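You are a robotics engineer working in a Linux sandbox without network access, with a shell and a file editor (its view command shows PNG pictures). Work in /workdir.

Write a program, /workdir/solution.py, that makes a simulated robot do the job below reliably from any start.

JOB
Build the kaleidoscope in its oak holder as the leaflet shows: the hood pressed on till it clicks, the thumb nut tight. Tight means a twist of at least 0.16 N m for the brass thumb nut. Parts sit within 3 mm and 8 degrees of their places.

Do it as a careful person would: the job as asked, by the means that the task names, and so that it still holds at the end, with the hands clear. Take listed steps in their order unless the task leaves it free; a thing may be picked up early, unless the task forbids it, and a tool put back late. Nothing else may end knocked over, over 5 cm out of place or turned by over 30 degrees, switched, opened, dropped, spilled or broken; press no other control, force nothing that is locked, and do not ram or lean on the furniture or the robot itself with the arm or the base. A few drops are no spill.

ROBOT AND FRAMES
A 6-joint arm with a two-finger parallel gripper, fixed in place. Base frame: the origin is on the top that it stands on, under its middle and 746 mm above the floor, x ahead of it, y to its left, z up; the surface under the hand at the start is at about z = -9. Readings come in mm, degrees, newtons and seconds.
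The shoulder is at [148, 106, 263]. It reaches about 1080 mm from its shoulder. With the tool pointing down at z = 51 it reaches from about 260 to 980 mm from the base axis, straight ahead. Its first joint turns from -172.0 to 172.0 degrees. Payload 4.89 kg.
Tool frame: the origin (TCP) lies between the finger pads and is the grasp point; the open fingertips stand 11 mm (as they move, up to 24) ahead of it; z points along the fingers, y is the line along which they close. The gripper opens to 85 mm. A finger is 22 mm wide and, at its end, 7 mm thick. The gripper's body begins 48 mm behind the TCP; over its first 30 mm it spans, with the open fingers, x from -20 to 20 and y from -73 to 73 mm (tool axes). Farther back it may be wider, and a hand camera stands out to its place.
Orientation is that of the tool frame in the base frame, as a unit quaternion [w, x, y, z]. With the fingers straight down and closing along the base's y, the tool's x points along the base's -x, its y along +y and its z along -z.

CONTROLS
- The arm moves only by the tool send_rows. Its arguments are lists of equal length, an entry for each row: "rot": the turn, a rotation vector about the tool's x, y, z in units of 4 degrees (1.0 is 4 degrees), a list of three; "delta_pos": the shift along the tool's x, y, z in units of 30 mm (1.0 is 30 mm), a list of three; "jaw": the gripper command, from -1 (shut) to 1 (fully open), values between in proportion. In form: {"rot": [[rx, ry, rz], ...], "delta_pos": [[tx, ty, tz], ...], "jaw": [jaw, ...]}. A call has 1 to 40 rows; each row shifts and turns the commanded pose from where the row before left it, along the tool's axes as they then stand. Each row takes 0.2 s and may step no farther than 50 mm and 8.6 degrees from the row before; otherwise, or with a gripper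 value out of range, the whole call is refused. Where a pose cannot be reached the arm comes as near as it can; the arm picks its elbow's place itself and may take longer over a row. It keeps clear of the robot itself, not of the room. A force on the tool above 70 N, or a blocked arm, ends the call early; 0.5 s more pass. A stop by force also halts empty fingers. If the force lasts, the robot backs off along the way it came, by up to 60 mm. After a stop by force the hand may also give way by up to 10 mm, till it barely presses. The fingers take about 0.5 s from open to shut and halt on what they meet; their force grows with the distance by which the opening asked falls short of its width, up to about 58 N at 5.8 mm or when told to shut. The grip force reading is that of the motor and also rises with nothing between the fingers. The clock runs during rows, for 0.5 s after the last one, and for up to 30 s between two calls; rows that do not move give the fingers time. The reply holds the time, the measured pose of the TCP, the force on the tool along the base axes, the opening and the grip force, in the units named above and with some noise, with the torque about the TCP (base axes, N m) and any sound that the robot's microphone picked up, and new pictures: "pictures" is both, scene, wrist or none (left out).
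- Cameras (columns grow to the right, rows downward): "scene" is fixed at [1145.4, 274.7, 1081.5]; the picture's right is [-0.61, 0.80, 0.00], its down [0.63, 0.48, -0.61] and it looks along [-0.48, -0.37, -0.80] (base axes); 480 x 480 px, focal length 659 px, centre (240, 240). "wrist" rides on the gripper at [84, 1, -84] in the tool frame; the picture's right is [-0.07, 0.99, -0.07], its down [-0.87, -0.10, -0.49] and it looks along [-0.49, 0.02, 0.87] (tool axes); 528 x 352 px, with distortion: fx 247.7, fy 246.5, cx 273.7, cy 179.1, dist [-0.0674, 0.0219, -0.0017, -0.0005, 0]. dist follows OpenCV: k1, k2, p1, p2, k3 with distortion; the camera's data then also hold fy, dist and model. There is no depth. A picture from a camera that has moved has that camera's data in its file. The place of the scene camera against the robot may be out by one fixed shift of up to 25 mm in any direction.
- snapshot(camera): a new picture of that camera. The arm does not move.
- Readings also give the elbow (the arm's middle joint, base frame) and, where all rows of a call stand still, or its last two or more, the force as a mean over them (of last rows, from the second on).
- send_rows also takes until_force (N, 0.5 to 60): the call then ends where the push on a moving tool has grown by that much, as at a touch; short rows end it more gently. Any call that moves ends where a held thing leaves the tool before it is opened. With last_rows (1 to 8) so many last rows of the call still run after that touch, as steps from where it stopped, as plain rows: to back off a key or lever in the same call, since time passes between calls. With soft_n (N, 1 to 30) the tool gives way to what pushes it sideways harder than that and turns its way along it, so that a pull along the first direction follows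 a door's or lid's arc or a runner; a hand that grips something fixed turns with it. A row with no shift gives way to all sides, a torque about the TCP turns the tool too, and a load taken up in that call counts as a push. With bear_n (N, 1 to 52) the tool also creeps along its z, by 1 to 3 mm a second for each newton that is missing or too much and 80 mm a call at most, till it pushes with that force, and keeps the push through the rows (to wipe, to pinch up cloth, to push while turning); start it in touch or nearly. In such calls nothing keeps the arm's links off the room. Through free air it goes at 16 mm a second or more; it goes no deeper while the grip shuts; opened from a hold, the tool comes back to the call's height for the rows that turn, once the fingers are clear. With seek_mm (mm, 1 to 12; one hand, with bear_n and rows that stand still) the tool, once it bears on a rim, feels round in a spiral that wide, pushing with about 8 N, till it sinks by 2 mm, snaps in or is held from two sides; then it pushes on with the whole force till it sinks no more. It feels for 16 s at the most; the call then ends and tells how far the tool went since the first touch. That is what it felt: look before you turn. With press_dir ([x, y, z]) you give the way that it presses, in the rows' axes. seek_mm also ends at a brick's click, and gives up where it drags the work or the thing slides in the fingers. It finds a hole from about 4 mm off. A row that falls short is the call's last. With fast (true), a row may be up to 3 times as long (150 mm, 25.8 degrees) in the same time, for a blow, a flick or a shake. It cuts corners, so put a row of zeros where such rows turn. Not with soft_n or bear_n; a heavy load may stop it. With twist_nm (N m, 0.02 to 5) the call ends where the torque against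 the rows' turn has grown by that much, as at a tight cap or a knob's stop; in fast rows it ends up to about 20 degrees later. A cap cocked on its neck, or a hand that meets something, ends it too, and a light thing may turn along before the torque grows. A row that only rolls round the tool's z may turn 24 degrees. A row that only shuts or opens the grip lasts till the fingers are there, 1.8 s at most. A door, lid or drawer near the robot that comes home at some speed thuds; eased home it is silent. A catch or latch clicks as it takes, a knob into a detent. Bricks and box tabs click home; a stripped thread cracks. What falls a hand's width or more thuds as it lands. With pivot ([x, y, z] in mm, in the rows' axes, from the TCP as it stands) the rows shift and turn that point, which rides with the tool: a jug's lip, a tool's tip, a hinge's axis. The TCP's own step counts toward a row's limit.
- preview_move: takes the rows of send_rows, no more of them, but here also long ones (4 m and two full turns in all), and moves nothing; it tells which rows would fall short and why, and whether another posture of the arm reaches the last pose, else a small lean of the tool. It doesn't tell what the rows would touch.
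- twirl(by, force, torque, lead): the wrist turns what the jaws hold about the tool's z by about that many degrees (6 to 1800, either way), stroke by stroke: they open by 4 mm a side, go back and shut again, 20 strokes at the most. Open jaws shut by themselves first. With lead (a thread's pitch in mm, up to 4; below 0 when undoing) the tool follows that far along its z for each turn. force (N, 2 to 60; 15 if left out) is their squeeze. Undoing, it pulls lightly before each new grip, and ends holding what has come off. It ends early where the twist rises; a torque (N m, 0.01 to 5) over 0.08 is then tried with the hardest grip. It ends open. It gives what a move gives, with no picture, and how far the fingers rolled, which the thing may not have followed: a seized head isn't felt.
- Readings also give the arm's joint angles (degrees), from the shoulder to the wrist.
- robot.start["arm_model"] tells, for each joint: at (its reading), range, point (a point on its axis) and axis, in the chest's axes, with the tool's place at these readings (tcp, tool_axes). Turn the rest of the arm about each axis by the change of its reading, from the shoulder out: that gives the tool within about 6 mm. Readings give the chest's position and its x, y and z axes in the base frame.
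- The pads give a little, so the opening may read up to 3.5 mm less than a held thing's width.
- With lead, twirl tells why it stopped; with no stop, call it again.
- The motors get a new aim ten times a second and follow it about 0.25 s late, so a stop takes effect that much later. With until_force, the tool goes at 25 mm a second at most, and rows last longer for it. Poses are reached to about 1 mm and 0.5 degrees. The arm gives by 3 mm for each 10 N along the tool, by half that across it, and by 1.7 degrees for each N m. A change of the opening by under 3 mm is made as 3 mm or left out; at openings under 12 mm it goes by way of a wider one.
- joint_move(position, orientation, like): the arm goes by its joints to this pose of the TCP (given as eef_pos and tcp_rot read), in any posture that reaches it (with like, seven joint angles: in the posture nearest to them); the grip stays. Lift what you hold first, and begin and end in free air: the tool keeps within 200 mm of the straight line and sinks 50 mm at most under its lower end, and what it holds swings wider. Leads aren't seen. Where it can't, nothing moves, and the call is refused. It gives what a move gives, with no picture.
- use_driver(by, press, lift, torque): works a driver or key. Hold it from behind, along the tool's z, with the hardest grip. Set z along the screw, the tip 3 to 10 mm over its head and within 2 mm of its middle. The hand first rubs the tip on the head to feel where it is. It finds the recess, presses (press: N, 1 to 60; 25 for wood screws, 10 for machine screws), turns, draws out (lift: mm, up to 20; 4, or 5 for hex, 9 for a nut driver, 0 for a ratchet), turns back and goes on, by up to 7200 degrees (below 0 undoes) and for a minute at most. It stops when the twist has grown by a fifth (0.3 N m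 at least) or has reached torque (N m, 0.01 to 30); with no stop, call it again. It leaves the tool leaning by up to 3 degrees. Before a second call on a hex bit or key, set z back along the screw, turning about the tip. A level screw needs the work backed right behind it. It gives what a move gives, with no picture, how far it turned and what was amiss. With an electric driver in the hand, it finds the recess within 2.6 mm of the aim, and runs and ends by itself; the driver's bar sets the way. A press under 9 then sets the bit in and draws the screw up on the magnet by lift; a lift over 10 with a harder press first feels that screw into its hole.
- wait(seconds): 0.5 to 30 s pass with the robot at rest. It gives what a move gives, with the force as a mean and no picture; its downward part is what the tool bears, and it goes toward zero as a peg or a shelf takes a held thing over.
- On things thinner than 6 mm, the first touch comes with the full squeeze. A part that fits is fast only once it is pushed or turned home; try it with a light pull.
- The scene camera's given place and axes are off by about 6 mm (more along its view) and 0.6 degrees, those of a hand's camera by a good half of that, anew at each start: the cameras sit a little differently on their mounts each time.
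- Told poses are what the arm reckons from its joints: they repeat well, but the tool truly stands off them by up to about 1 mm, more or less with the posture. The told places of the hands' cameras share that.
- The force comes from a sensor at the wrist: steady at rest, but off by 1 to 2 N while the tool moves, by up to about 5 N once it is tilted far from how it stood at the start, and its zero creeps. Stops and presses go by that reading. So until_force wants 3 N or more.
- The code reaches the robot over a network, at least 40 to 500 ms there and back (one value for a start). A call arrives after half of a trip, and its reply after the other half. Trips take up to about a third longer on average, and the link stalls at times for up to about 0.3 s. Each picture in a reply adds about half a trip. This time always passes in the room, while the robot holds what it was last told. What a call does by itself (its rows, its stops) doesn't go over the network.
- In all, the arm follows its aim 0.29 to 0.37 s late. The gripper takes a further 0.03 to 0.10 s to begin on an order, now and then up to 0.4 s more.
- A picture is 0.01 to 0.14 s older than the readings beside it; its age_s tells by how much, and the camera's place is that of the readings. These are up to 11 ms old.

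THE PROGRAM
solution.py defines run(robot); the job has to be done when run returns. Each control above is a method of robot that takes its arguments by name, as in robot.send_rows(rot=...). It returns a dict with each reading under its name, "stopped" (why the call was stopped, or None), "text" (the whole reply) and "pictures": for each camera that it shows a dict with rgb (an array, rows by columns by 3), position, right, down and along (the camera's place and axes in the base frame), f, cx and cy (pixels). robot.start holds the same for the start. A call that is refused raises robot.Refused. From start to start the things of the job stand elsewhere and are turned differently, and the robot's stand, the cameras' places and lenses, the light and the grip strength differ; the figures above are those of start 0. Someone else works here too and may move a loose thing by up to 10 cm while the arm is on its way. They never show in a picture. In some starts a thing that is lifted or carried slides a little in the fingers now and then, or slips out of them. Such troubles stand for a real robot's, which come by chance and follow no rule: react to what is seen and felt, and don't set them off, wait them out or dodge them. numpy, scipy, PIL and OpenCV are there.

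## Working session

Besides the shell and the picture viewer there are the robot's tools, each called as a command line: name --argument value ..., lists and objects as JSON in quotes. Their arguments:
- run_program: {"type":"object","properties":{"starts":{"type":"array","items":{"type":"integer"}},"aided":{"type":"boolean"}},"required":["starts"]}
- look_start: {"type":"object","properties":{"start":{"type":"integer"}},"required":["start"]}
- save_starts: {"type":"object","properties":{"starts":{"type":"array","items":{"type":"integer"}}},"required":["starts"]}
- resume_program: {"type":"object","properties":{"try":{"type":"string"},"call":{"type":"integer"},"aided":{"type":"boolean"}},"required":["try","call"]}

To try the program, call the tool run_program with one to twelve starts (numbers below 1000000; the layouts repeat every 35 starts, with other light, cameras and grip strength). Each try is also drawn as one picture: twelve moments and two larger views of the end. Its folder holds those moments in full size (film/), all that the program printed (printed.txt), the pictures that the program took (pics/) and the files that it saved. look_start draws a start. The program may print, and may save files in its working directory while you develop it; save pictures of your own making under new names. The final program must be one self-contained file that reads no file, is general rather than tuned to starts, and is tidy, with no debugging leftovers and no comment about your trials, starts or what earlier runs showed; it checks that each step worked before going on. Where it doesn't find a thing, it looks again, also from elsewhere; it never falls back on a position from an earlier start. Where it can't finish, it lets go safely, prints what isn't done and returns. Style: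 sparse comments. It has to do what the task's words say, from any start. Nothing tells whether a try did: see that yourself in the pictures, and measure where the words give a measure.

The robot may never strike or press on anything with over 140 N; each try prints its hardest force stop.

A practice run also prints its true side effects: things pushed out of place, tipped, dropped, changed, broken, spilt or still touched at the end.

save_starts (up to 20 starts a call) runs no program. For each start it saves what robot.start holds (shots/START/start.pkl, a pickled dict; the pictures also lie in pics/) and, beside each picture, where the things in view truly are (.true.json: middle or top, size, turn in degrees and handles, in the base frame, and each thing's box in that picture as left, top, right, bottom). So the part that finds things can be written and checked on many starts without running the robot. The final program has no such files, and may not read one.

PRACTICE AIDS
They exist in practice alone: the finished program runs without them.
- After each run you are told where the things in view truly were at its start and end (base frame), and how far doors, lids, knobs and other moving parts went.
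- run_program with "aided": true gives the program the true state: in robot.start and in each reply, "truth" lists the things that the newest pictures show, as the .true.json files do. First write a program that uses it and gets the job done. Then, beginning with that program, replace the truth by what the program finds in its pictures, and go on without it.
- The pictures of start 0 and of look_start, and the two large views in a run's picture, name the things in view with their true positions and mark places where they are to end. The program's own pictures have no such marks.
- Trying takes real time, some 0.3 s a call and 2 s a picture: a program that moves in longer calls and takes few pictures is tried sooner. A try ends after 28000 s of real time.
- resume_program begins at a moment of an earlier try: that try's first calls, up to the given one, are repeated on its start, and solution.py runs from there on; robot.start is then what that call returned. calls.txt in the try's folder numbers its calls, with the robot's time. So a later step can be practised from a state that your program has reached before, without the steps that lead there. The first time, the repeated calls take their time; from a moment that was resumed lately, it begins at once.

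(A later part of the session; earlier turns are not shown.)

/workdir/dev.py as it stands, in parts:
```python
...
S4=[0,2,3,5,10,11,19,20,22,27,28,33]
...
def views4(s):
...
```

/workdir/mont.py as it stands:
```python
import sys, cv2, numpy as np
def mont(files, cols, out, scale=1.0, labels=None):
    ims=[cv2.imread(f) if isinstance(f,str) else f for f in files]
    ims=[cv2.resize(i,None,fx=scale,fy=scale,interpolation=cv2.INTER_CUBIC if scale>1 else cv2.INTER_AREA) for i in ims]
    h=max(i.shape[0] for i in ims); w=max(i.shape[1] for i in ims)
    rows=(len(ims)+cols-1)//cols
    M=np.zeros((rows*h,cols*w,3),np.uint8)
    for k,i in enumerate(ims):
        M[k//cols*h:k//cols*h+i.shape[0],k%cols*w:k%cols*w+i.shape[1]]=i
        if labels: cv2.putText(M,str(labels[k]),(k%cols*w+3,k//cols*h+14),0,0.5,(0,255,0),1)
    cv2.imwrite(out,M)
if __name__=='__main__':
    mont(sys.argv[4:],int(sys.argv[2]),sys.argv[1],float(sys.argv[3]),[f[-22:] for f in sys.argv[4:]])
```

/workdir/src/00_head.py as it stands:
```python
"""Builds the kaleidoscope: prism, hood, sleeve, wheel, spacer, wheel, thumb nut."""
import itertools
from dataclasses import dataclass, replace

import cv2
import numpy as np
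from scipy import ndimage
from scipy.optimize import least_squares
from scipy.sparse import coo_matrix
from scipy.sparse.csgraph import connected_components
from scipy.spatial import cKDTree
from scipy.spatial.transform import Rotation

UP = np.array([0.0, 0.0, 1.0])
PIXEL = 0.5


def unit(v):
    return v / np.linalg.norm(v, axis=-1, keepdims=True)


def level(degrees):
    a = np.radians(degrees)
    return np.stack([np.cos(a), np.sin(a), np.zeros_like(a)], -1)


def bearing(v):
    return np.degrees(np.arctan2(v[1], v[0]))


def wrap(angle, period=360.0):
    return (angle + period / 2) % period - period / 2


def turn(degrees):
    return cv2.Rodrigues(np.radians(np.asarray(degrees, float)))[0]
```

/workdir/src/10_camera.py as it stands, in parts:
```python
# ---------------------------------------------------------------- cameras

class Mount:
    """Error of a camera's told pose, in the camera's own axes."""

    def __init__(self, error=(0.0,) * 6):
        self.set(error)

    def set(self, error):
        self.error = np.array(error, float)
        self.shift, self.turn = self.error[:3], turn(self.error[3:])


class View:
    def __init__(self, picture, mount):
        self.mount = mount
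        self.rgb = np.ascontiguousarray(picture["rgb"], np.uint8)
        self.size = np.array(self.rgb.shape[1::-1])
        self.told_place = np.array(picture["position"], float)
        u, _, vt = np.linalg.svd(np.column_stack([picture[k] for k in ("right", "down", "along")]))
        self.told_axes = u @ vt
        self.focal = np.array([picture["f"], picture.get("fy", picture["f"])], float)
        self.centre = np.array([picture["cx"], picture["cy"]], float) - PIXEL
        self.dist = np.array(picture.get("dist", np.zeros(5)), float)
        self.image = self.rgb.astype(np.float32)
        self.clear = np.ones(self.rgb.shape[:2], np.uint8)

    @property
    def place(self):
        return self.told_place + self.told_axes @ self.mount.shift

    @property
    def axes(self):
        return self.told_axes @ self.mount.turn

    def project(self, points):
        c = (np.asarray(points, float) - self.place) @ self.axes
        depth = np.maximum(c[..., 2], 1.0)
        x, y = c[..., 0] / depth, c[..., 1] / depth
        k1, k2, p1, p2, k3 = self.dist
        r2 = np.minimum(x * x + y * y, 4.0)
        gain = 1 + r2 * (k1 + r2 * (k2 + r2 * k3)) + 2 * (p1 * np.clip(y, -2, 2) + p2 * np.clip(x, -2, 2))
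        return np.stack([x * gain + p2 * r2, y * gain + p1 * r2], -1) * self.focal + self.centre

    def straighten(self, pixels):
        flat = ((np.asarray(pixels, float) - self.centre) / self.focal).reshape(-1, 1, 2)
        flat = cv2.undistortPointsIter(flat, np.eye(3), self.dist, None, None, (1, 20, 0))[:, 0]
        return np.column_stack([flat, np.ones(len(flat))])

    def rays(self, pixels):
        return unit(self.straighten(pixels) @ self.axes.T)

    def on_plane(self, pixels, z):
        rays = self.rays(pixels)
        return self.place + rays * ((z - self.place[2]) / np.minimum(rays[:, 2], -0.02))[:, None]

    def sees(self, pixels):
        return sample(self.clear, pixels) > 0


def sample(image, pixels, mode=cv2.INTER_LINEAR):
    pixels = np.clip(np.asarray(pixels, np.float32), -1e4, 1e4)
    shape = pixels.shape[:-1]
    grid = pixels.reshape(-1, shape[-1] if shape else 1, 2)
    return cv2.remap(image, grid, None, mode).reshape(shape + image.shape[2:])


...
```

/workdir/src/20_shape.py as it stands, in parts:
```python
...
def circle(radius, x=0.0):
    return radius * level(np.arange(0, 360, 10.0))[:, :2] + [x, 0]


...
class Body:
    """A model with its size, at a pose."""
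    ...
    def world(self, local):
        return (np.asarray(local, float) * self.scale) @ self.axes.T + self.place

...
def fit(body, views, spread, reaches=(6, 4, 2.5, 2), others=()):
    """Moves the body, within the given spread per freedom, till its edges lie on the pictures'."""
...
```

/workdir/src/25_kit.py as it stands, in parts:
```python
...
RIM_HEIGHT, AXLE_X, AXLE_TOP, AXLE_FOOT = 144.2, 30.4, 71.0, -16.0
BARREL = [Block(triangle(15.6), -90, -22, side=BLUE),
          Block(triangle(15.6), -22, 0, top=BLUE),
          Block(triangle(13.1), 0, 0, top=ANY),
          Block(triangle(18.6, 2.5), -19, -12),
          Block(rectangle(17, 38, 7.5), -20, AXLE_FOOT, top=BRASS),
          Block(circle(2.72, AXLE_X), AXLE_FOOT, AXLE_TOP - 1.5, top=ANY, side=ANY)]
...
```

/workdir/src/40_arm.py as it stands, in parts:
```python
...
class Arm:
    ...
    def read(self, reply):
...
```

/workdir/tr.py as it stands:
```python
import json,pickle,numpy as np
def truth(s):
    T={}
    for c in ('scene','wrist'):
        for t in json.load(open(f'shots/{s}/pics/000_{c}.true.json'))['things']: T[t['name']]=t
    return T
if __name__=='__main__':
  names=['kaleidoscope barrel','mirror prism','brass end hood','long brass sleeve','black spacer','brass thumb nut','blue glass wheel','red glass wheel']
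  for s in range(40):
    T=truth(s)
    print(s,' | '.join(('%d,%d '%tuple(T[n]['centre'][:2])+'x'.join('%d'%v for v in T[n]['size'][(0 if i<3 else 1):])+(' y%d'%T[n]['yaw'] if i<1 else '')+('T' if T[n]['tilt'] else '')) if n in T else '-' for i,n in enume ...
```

run_program --starts '[24]' --aided true

```text
start 24: the program ran to its end; ended at 212 s after 220 calls; force stops 0; side effects: none; picture: runs/006_start24/film.png
truly, at the start (base frame, mm): mirror prism middle [923.0, -345.0, 69.0], turned -38.0 degrees; long brass sleeve middle [812.0, -176.0, 13.0], turned -35.0 degrees; blue glass wheel middle [396.0, -166.0, 5.0], turned -177.0 degrees; black spacer middle [730.0, -382.0, 1.0], turned -136.0 degrees; red glass wheel middle [496.0, -417.0, 5.0], turned -82.0 degrees; brass end hood middle [823.0, -366.0, 8.0], turned -8.0 degrees; brass thumb nut middle [755.0, -248.0, 4.0], turned 63.0 degrees; kaleidoscope barrel middle [544.0, -304.0, 112.0], turned 180.0 degrees
truly, at the end (base frame, mm): mirror prism middle [923.0, -345.0, 69.0], turned -38.0 degrees; long brass sleeve middle [812.0, -176.0, 13.0], turned -35.0 degrees; blue glass wheel middle [396.0, -166.0, 5.0], turned -177.0 degrees; black spacer middle [730.0, -382.0, 1.0], turned -136.0 degrees; red glass wheel middle [496.0, -417.0, 5.0], turned -82.0 degrees; brass end hood middle [823.0, -366.0, 8.0], turned -8.0 degrees; brass thumb nut middle [755.0, -248.0, 4.0], turned 63.0 degrees; kaleidoscope barrel middle [544.0, -304.0, 112.0], turned 180.0 degrees
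```

```bash
cd /workdir; grep "^#" runs/006*/trace.txt
```

```text
# [  0.   0. -10.] [0.1  0.2  0.25] [0.   0.2  0.25] 0.0 0.0
# [  0.   0. -10.] [-0.1   0.3   0.55] [-0.2   0.4   0.68] 0.0 0.0
# [  0.   0. -10.] [ 0.    0.4  -0.15] [0.   0.5  0.07] 0.0 0.0
# [  0.   0. -10.] [0.   0.1  0.45] [-0.1   0.1   0.55] 0.0 0.0
# [ 0.  0. 10.] [-0.2   0.5   0.35] [-0.1   0.5   0.15] 0.0 0.0
# [ 0.  0. 10.] [-0.2   0.4   0.55] [-0.2   0.4   0.53] 0.0 0.0
# [ 0.  0. 10.] [-0.2   0.3   0.15] [-0.2   0.3   0.15] 0.0 0.0
# [ 0.  0. -2.] [-0.3   0.5   0.35] [-0.3   0.5   0.45] 0.0 0.0
# [ 0.  0. -2.] [-0.2   0.4  -0.05] [-0.2   0.4   0.05] 0.0 0.0
# [ 0.  0. -2.] [-0.1   0.6   0.05] [-0.15  0.6   0.25] 0.0 0.0
# [0.3 0.  0. ] [-0.5   0.6   0.25] [-0.45  0.6   0.25] 0.0 0.0
# [0.3 0.  0. ] [0.2  0.7  0.25] [0.2  0.8  0.25] -0.0 0.0
# [0.3 0.  0. ] [-0.1   0.8   0.25] [-0.1   0.8   0.25] -0.0 0.0
# [0.3 0.  0. ] [-0.4   0.8   0.25] [-0.4   0.8   0.25] -0.0 0.0
# [0.3 0.  0. ] [-0.7   0.8   0.25] [-0.7   0.8   0.25] -0.0 0.0
# [-0.3  0.   0. ] [-0.4   0.8   0.25] [-0.4   0.8   0.25] -0.0 0.0
# [-0.3  0.   0. ] [-0.1   0.8   0.25] [-0.1   0.8   0.25] -0.0 0.0
# [-0.3  0.   0. ] [0.2  0.8  0.25] [0.2  0.8  0.25] -0.0 0.0
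# [-0.3  0.   0. ] [-0.6   0.7  -0.05] [-0.6   0.7  -0.05] 0.0 0.0
# [0.  0.3 0. ] [-0.6   0.4  -0.05] [-0.6   0.4  -0.05] 0.0 0.0
# [0.  0.3 0. ] [-0.6   0.1  -0.05] [-0.6   0.1  -0.05] 0.0 0.0
# [0.  0.3 0. ] [0.1  0.8  0.15] [0.   0.7  0.25] 0.0 0.0
# [0.  0.3 0. ] [0.   0.4  0.25] [0.   0.4  0.25] 0.0 0.0
# [ 0.  -0.3  0. ] [0.   0.7  0.25] [0.   0.7  0.25] 0.0 0.0
# [ 0.  -0.3  0. ] [0.   1.   0.25] [0.   1.   0.25] 0.0 0.0
# [ 0.  -0.3  0. ] [0.4  0.3  0.05] [0.3  0.4  0.07] 0.0 0.0
# [ 0.  -0.3  0. ] [0.3  0.7  0.05] [0.3  0.67 0.05] 0.0 0.0
# [ 0.    0.   -0.03] [0.3  0.7  0.08] [0.3  0.67 0.08] 0.0 0.0
# [ 0.    0.   -0.03] [0.3  0.7  0.11] [0.33 0.7  0.11] 0.0 0.0
# [ 0.    0.   -0.03] [0.3  0.7  0.14] [0.3  0.65 0.14] 0.0 0.0
# [  0.   0. -30.] [-0.4   0.    0.84] [-0.5   0.1   1.04] 0.0 0.0
# [10.  0.  0.] [-0.7   0.7   0.24] [-0.7   0.7   0.44] 0.0 0.0
# [-10.   0.   0.] [ 0.5   0.4  -0.26] [ 0.5   0.3  -0.16] 0.0 0.0
# [ 0. 10.  0.] [-0.2   0.3   0.74] [-0.2   0.3   0.84] 0.0 0.0
# [  0. -10.   0.] [0.   0.3  0.94] [-0.2   0.2   0.96] 0.0 0.0
# [ 0. 10.  0.] [-0.3   0.2   0.54] [-0.2   0.2   0.64] 0.0 0.0
# [  0. -10.   0.] [-0.3   0.4   0.74] [-0.4   0.4   0.64] 0.0 0.0
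# uf [0.1  0.6  0.04]
# uf [-0.1   0.4   0.04]
# uf [0.15 0.6  1.14]
# uf [0.2  0.8  0.24]
# uf [0.3  0.6  0.64]
# uf [0.   0.8  0.24]
```

```bash
cd /workdir
python3 - <<'E'
s=open('src/10_camera.py').read()
s=s.replace("""        self.image = self.rgb.astype(np.float32)
        self.clear = np.ones(self.rgb.shape[:2], np.uint8)
""","""        self.clear = np.ones(self.rgb.shape[:2], np.uint8)
        self.hand = None
        self._tints = {}

    @cached_property
    def image(self):
        \"\"\"The picture, balanced so that its grey areas are a neutral mid grey.\"\"\"
        colours = self.rgb[::4, ::4][self.clear[::4, ::4] > 0] + 1.0
        grey = np.ones(3)
        for share in (70, 50):
            vividness = np.ptp(np.log(colours / grey), axis=1)
            grey = np.median(colours[vividness <= np.percentile(vividness, share)], 0)
        return self.rgb * (120 / grey).astype(np.float32)

    def tint(self, name):
        \"\"\"How much each pixel looks like the named material, from 0 to 1.\"\"\"
        if name not in self._tints:
            hue, saturation, value = cv2.split(cv2.cvtColor(cv2.GaussianBlur(self.image, (0, 0), 0.6),
                                                            cv2.COLOR_RGB2HSV))
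            if name == "black":
                self._tints[name] = ramp(value / (cv2.medianBlur(np.uint8(value.clip(1, 255)), 61)), 0.75, 0.5) \\
                    * ramp(saturation * value, 22, 12)
            else:
                middle, half, vivid = HUES[name]
                self._tints[name] = ramp(np.abs(wrap(hue - middle)), half + 3, half - 3) \\
                    * ramp(saturation, vivid - 0.1, vivid + 0.1) * ramp(saturation * value, 10, 22)
        return self._tints[name]
""").replace("class Mount:",'''HUES = {"brass": (42, 12, 0.45), "oak": (27, 10, 0.35), "blue": (231, 16, 0.4),
        "cool": (228, 62, 0.3), "warm": (18, 42, 0.3), "red": (2, 20, 0.4)}


class Mount:''').replace("# ---------------------------------------------------------------- cameras\n\n","# ---------------------------------------------------------------- cameras\n\n# Middle and half width of the hue, and the least saturation.\n")
s=s.replace('''        return sample(self.clear, pixels) > 0
''','''        return sample(self.clear, pixels, cv2.INTER_NEAREST) > 0
''').replace('''    grid = pixels.reshape(-1, shape[-1] if shape else 1, 2)
''','''    if not pixels.size:
        return np.zeros(shape + image.shape[2:], image.dtype)
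    grid = pixels.reshape(-1, shape[-1] if shape else 1, 2)
''')
open('src/10_camera.py','w').write(s)
s=open('src/00_head.py').read()
s=s.replace("from dataclasses import dataclass, replace\n","from dataclasses import dataclass, replace\nfrom functools import cached_property\n")
s+='''

def ramp(x, zero, one):
    return np.clip((x - zero) / (one - zero), 0, 1)


def apart(a, b):
    return np.linalg.norm(a[..., :2] - b[..., :2], axis=-1)
'''
open('src/00_head.py','w').write(s)
E
cat > src/50_search.py <<'E'
# ---------------------------------------------------------------- searching the pictures

class Grid:
    """A square of level cells round a place."""

    def __init__(self, middle, half, cell):
        self.cell = cell
        steps = np.arange(-half, half + 1, cell)
        self.points = np.stack(np.meshgrid(middle[0] + steps, middle[1] + steps, [0.0]), -1)[:, :, 0]

    def tint(self, views, name, z, doubt=0.5):
        """The share of the views in which each cell, at this height, shows the material."""
        total = count = 0.0
        for view in views:
            pixels = view.project(self.points + z * UP)
            seen = view.sees(pixels)
            total, count = total + sample(view.tint(name), pixels) * seen, count + seen
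        return total / (count + doubt)

    def disc(self, values, radius):
        steps = np.arange(-int(radius / self.cell) - 1, int(radius / self.cell) + 2)
        kernel = np.clip(radius / self.cell + 0.5 - np.hypot(*np.meshgrid(steps, steps)), 0, 1)
        return cv2.filter2D(values, -1, kernel / kernel.sum())

    def spot(self, values, radius, gap):
        """How much the values within the radius stand out from those round about."""
        inner, outer = radius + gap, radius + gap + 8
        around = (self.disc(values, outer) * outer ** 2 - self.disc(values, inner) * inner ** 2)
        return self.disc(values, radius) - 0.8 * around / (outer ** 2 - inner ** 2)

    def peaks(self, score, least, count, spacing):
        tops = (score >= ndimage.maximum_filter(score, 2 * int(spacing / self.cell) + 1)) & (score > least)
        return self.points[tops][np.argsort(-score[tops])[:count]]


def barrel_places(views, middle, half):
    """Places with a blue column standing on oak, the likeliest first."""
    grid = Grid(middle, half, 5.0)
    blue = np.mean([grid.tint(views, "blue", z) for z in (55, 70, 85, 100, 115)], 0)
    oak = np.mean([grid.tint(views, "oak", z) for z in (0, 10)], 0)
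    return grid.peaks(grid.disc(blue, 14) * grid.disc(oak, 45), 0.01, 4, 60)


def fit_barrel(views, near):
    """Tries the barrel's model in all turns and at several heights round a place."""
    grid = Grid(near, 60, 2.0)
    guesses = []
    for z in range(105, 175, 8):
        blue = grid.tint(views, "blue", z)
        size = (z + 5) / RIM_HEIGHT
        for place in grid.peaks(grid.spot(blue, 20, 6), 0.0, 1, 20):
            outlines = [Body(BARREL[:4], np.array([1, 1, size]), place + z * UP, turn([0, 0, yaw]))
                        for yaw in range(0, 120, 20)]
            guesses.append(max(outlines, key=lambda b: tint_share(views, "blue", b.world(level(
                np.arange(60.0, 360, 120)[:, None]) * np.arange(17, 28, 3.0)[:, None]))))
    tube = max((fit(b, views, [6, 6, 8, 0, 0, 10, 6, 0], (6, 4, 3, 2)) for b in guesses),
               key=lambda b: b.match, default=None)
    if tube is None:
        return None
    tube.scale[2] = (tube.place[2] + 5) / RIM_HEIGHT
    axle = [[AXLE_X, 0, z] for z in range(0, 66, 4)]
    barrel = max((replace(tube, blocks=BARREL, axes=turn([0, 0, tube.yaw + k])) for k in (0, 120, 240)),
                 key=lambda b: tint_share(views, "brass", b.world(axle)))
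    return fit(barrel, views, [3, 3, 3, 0, 0, 3, 3, 4], (4, 3, 2))


def tint_share(views, name, points):
    pixels = [view.project(points) for view in views]
    values = np.concatenate([sample(v.tint(name), p)[v.sees(p)] for v, p in zip(views, pixels)])
    return values.mean() if len(values) else 0.0


def relief(views, middle, table):
    """Points above the table on which the views agree, found by sweeping a level plane upward."""
    grid = Grid(middle, 520, 2.0)
    size = grid.points.shape[:2]
    coarse = cv2.resize(grid.points, (66, 66), interpolation=cv2.INTER_LINEAR)
    details = []
    for view in views:
        grey = np.log(view.image.mean(2) + 12)
        detail = cv2.GaussianBlur(grey, (0, 0), 1.0) - cv2.GaussianBlur(grey, (0, 0), 3.0)
        detail /= np.sqrt(cv2.GaussianBlur(detail ** 2, (0, 0), 3.0) + 0.012 ** 2)
        clear = cv2.erode(view.clear, np.ones((9, 9), np.uint8)).astype(np.float32)
        details.append(np.dstack([detail * clear, clear]))
    best, height = np.zeros(size), np.zeros(size)
    for z in table + np.arange(0, 330, 3.0):
        total, power, count = np.zeros((3, *size), np.float32)
        for view, detail in zip(views, details):
            if view.place[2] > z + 70:
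                pixels = cv2.resize(view.project(coarse + z * UP).astype(np.float32), size)
                seen, clear = cv2.split(cv2.remap(detail, pixels, None, cv2.INTER_LINEAR))
                total, power, count = total + seen, power + seen * seen, count + clear
        score = cv2.blur((total * total - power) / (count * np.maximum(count - 1, 0) + 6), (7, 7))
        height[score > best] = z
        best = np.maximum(best, score)
    relief.dev = best, height
    points = (grid.points + height[..., None] * UP)[(best > 0.3) & (height > table + 8)]
    if len(points):
        points = points[cKDTree(points).query_ball_point(points, 12, return_length=True) >= 25]
    return points
E
cat > t4.py <<'E'
exec(open('dev.py').read())
from tr import truth
for s in range(40):
    st=pickle.load(open(f'shots/{s}/start.pkl','rb')); v=View(st['pictures']['scene'],Mount())
    mid=v.on_plane([v.centre],0)[0]
    c=barrel_places([v],mid,500); B=truth(s).get('kaleidoscope barrel')
    print(s,(int(apart(c[0],np.array(B['centre']))) if B else c[0][:2].round()),len(c),end=' | ')
print()
ims=[]
for s in S4:
    V,T,S,P=views4(s); B=T['kaleidoscope barrel']; c=np.array(B['centre']); t=time.time()
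    p=barrel_places(V[:9],c+[40,30,0],300)[0]
    b=fit_barrel(V[:9],p); t1=time.time()
    b2=fit(b,V[9:],[3,3,3,0,0,3,3,4])
    tz=T['mirror prism']['foot_top_z'][0]
    pts=relief(V,c,tz)
    print(s,apart(p,c).round(),b.place-b2.place,b.scale[1:]/S[1:],(b2.scale[1:]/S[1:]-1)*100,round(wrap(b2.yaw-B['yaw']-90),1),round(b.match,2),round(b2.match,2),len(pts),round(t1-t,1),round(time.time()-t1,1))
    im=np.zeros((521,521),np.uint8); ij=((pts[:,:2]-c[:2]+520)/2).round().astype(int); im[ij[:,1],ij[:,0]]=np.clip((pts[:,2]-tz)*.8+10,0,255)
    im=cv2.applyColorMap(im,cv2.COLORMAP_TURBO)*(im>0)[...,None].astype(np.uint8)
    for n,t in T.items():
        if 'bottle' in n or 'cup' in n: cv2.circle(im,tuple(((np.array(t['centre'][:2])-c[:2]+520)/2).astype(int).tolist()),int(t['size'][0]/4)+3,(255,255,255),1)
    ims.append(im[::-1].copy())
mont(ims,4,'tmp/a.png',.9,S4)
E
python3 t4.py
```

```text
0 20 2 | 1 [ 662. -323.] 1 | 2 14 3 | 3 [ 662. -160.] 2 | 4 34 1 | 5 36 2 | 6 29 2 | 7 [ 666. -207.] 2 | 8 30 2 | 9 12 1 | 10 [ 573. -238.] 1 | 11 19 1 | 12 24 2 | 13 11 2 | 14 8 3 | 15 32 1 | 16 18 2 | 17 42 1 | 18 30 1 | 19 [ 750. -237.] 2 | 20 39 2 | 21 14 2 | 22 35 2 | 23 [ 810. -161.] 1 | 24 24 2 | 25 [ 577. -284.] 1 | 26 [ 669. -359.] 2 | 27 22 1 | 28 [ 272. -489.] 2 | 29 18 1 | 30 22 2 | 31 [ 536. -301.] 2 | 32 24 2 | 33 39 1 | 34 40 1 | 35 23 2 | 36 15 1 | 37 35 2 | 38 23 1 | 39 19 1 | 
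0 25.0 [-0.9  -0.74 -1.12] [0.87 1.2 ] [-13.58  20.34] 0.2 0.75 0.21 30023 0.4 4.0
2 20.0 [-0.46 -0.77  0.95] [0.87 1.17] [-13.21  20.94] 0.9 0.75 0.25 22697 0.4 4.3
3 14.0 [0.38 0.18 0.49] [1. 1.] [0.43 0.75] 0.3 0.8 0.73 27901 0.5 4.1
5 16.0 [-0.91 -0.53  2.34] [0.88 1.18] [-13.85  23.24] -1.4 0.78 0.26 25418 0.4 3.9
10 10.0 [ 0.31 -0.67  1.64] [0.98 0.97] [ 0.29 -0.29] -0.0 0.75 0.79 16116 0.5 3.8
11 20.0 [-0.12 -0.58  7.1 ] [0.94 1.03] [-1.35 11.42] -120.4 0.6 0.51 22142 0.5 3.9
19 14.0 [-0.07 -0.25  0.62] [0.98 1.  ] [-0.22  0.19] -0.0 0.77 0.77 24477 0.5 4.0
20 25.0 [-2.72 -1.69 11.  ] [0.91 1.15] [-2.57 28.92] 0.1 0.75 0.57 27111 0.4 4.2
22 18.0 [-0.7  -0.6   5.95] [0.93 0.92] [-0.49 -0.93] -0.1 0.7 0.71 36854 0.6 4.2
27 15.0 [-0.13 -1.91  7.68] [0.95 0.94] [ 0.3  -0.06] 0.1 0.79 0.8 32005 0.5 4.2
28 18.0 [ 0.08 -0.22  1.06] [0.99 1.  ] [-0.18  0.3 ] 0.0 0.73 0.78 22257 0.5 3.9
33 16.0 [-0.2   0.19  0.37] [0.98 1.03] [-0.2  -0.26] 0.4 0.72 0.8 30558 0.5 4.0
```

View /workdir/tmp/a.png

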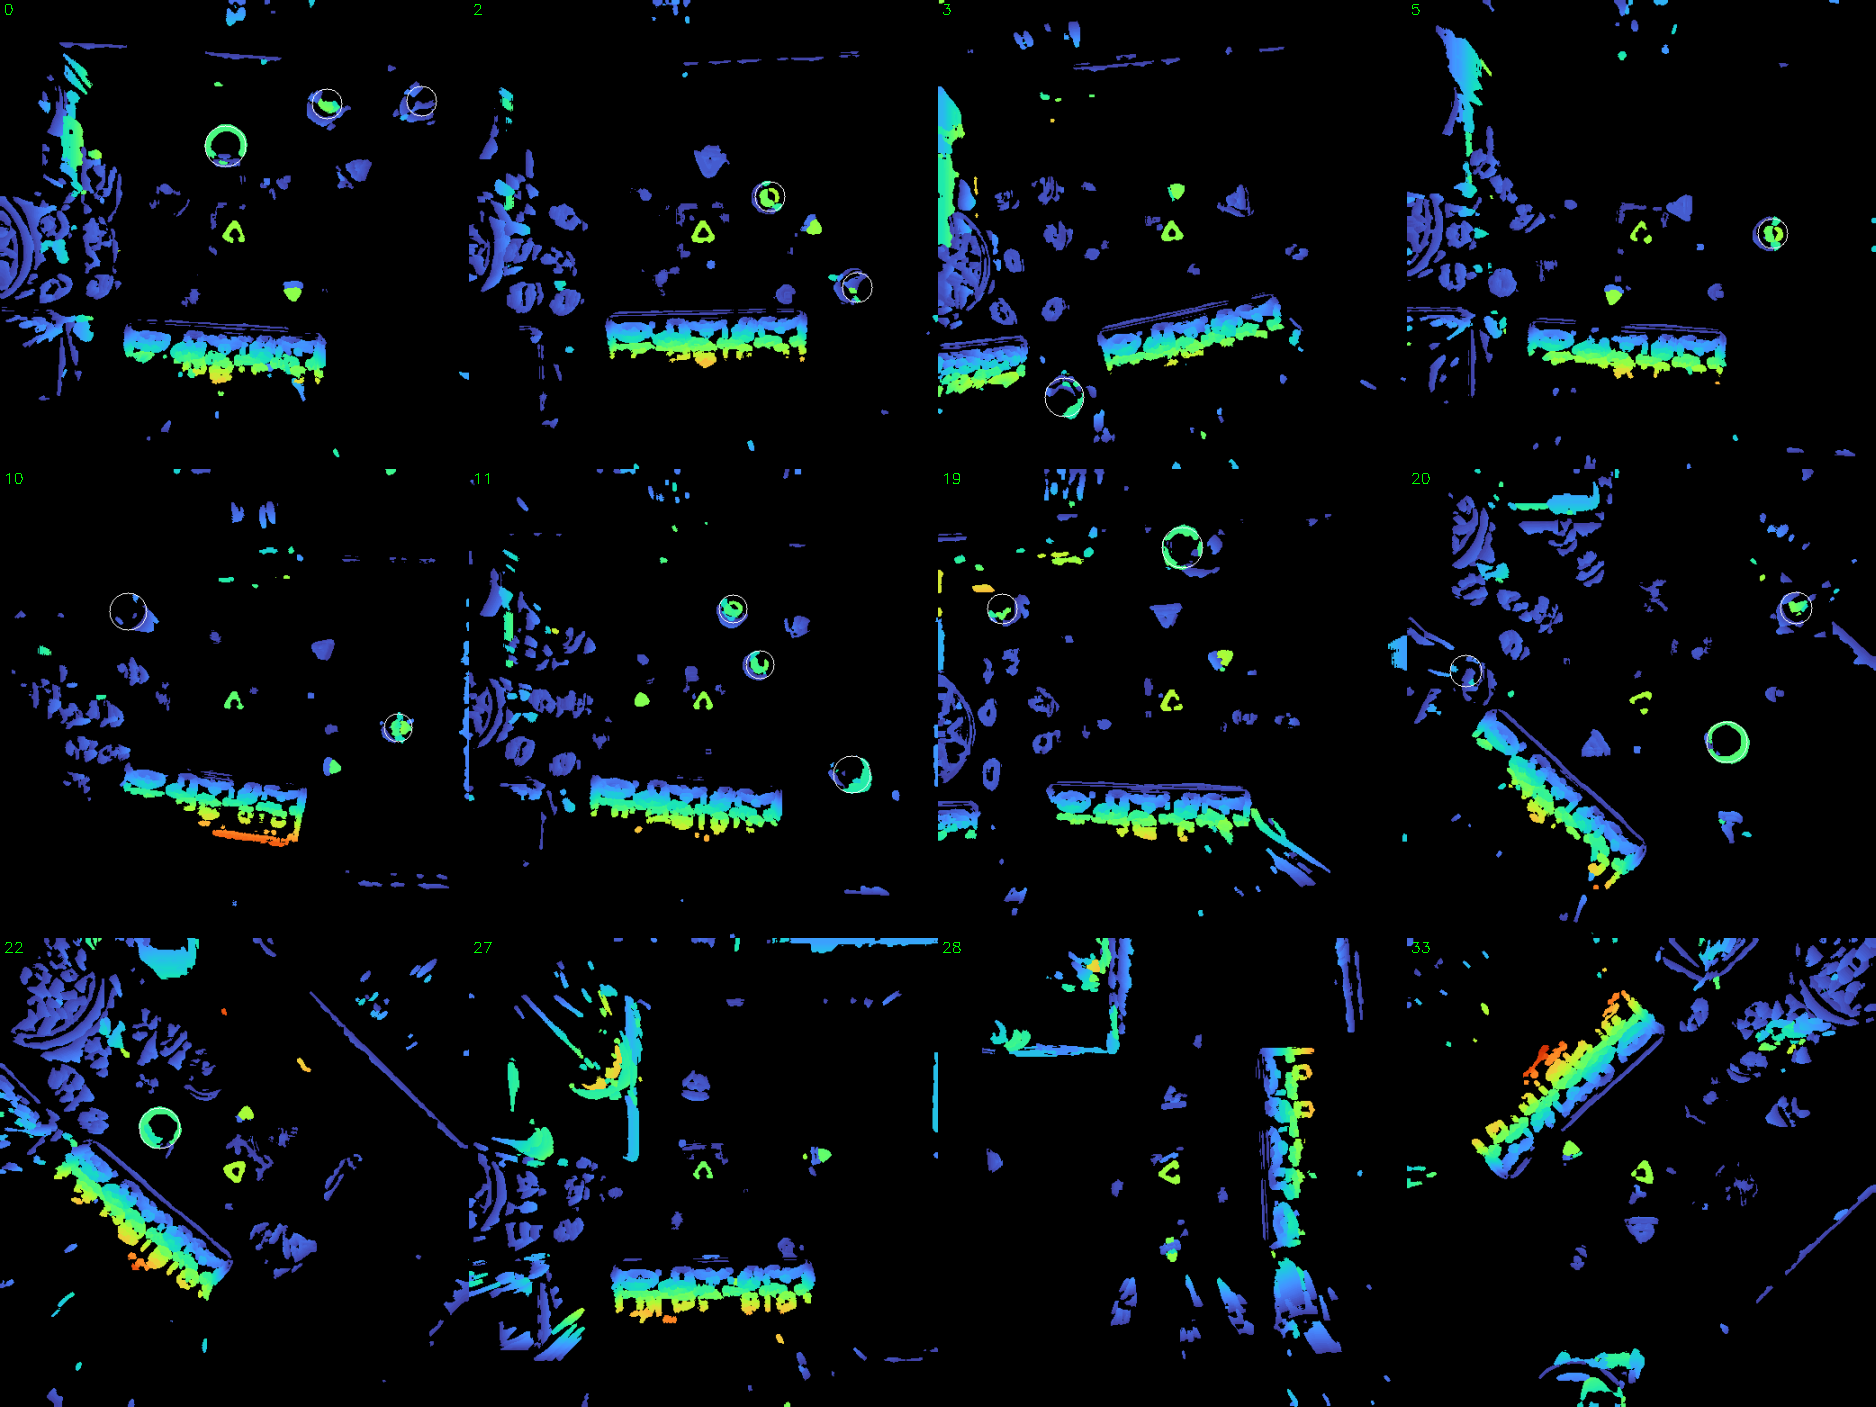

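```bash
cd /workdir && ls -la . src && wc -l src/*.py
```

```text
.:
total 108
drwxr-xr-x  8 agent agent  4096 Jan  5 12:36 .
drwxr-xr-x 22 root  root   4096 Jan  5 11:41 ..
-rw-r--r--  1 agent agent  1677 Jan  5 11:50 base_explore.py
-rw-r--r--  1 agent agent  2627 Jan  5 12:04 collect1.py
-rw-r--r--  1 agent agent  3216 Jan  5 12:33 dev.py
-rw-r--r--  1 agent agent  1240 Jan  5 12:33 devlog.py
-rw-r--r--  1 agent agent  3863 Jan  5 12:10 exp1.py
-rw-r--r--  1 agent agent   728 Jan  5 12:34 exp2.py
-rw-r--r--  1 agent agent   760 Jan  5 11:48 mont.py
drwxr-xr-x  2 agent agent  4096 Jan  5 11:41 pics
drwxr-xr-x 17 agent agent  4096 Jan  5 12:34 runs
drwxr-xr-x 42 agent agent  4096 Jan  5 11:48 shots
-rw-r--r--  1 agent agent 23659 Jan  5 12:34 solution.py
drwxr-xr-x  2 agent agent  4096 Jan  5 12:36 src
drwxr-xr-x  3 agent agent  4096 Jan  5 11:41 start0
-rw-r--r--  1 agent agent  1503 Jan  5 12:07 t1.py
-rw-r--r--  1 agent agent  2629 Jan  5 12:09 t2.py
-rw-r--r--  1 agent agent  1886 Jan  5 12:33 t3.py
-rw-r--r--  1 agent agent  1364 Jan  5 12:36 t4.py
drwxr-xr-x  2 agent agent  4096 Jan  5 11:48 tmp
-rw-r--r--  1 agent agent   675 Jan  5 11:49 tr.py

src:
total 48
drwxr-xr-x 2 agent agent 4096 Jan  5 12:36 .
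drwxr-xr-x 8 agent agent 4096 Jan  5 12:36 ..
-rw-r--r-- 1 agent agent 1079 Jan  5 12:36 00_head.py
-rw-r--r-- 1 agent agent 7423 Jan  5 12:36 10_camera.py
-rw-r--r-- 1 agent agent 7823 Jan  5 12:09 20_shape.py
-rw-r--r-- 1 agent agent 2064 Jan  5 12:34 25_kit.py
-rw-r--r-- 1 agent agent 1358 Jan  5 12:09 30_hand.py
-rw-r--r-- 1 agent agent 3741 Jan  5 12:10 40_arm.py
-rw-r--r-- 1 agent agent 5126 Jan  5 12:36 50_search.py
   45 src/00_head.py
  161 src/10_camera.py
  159 src/20_shape.py
   43 src/25_kit.py
   26 src/30_hand.py
   88 src/40_arm.py
  100 src/50_search.py
  622 total
```

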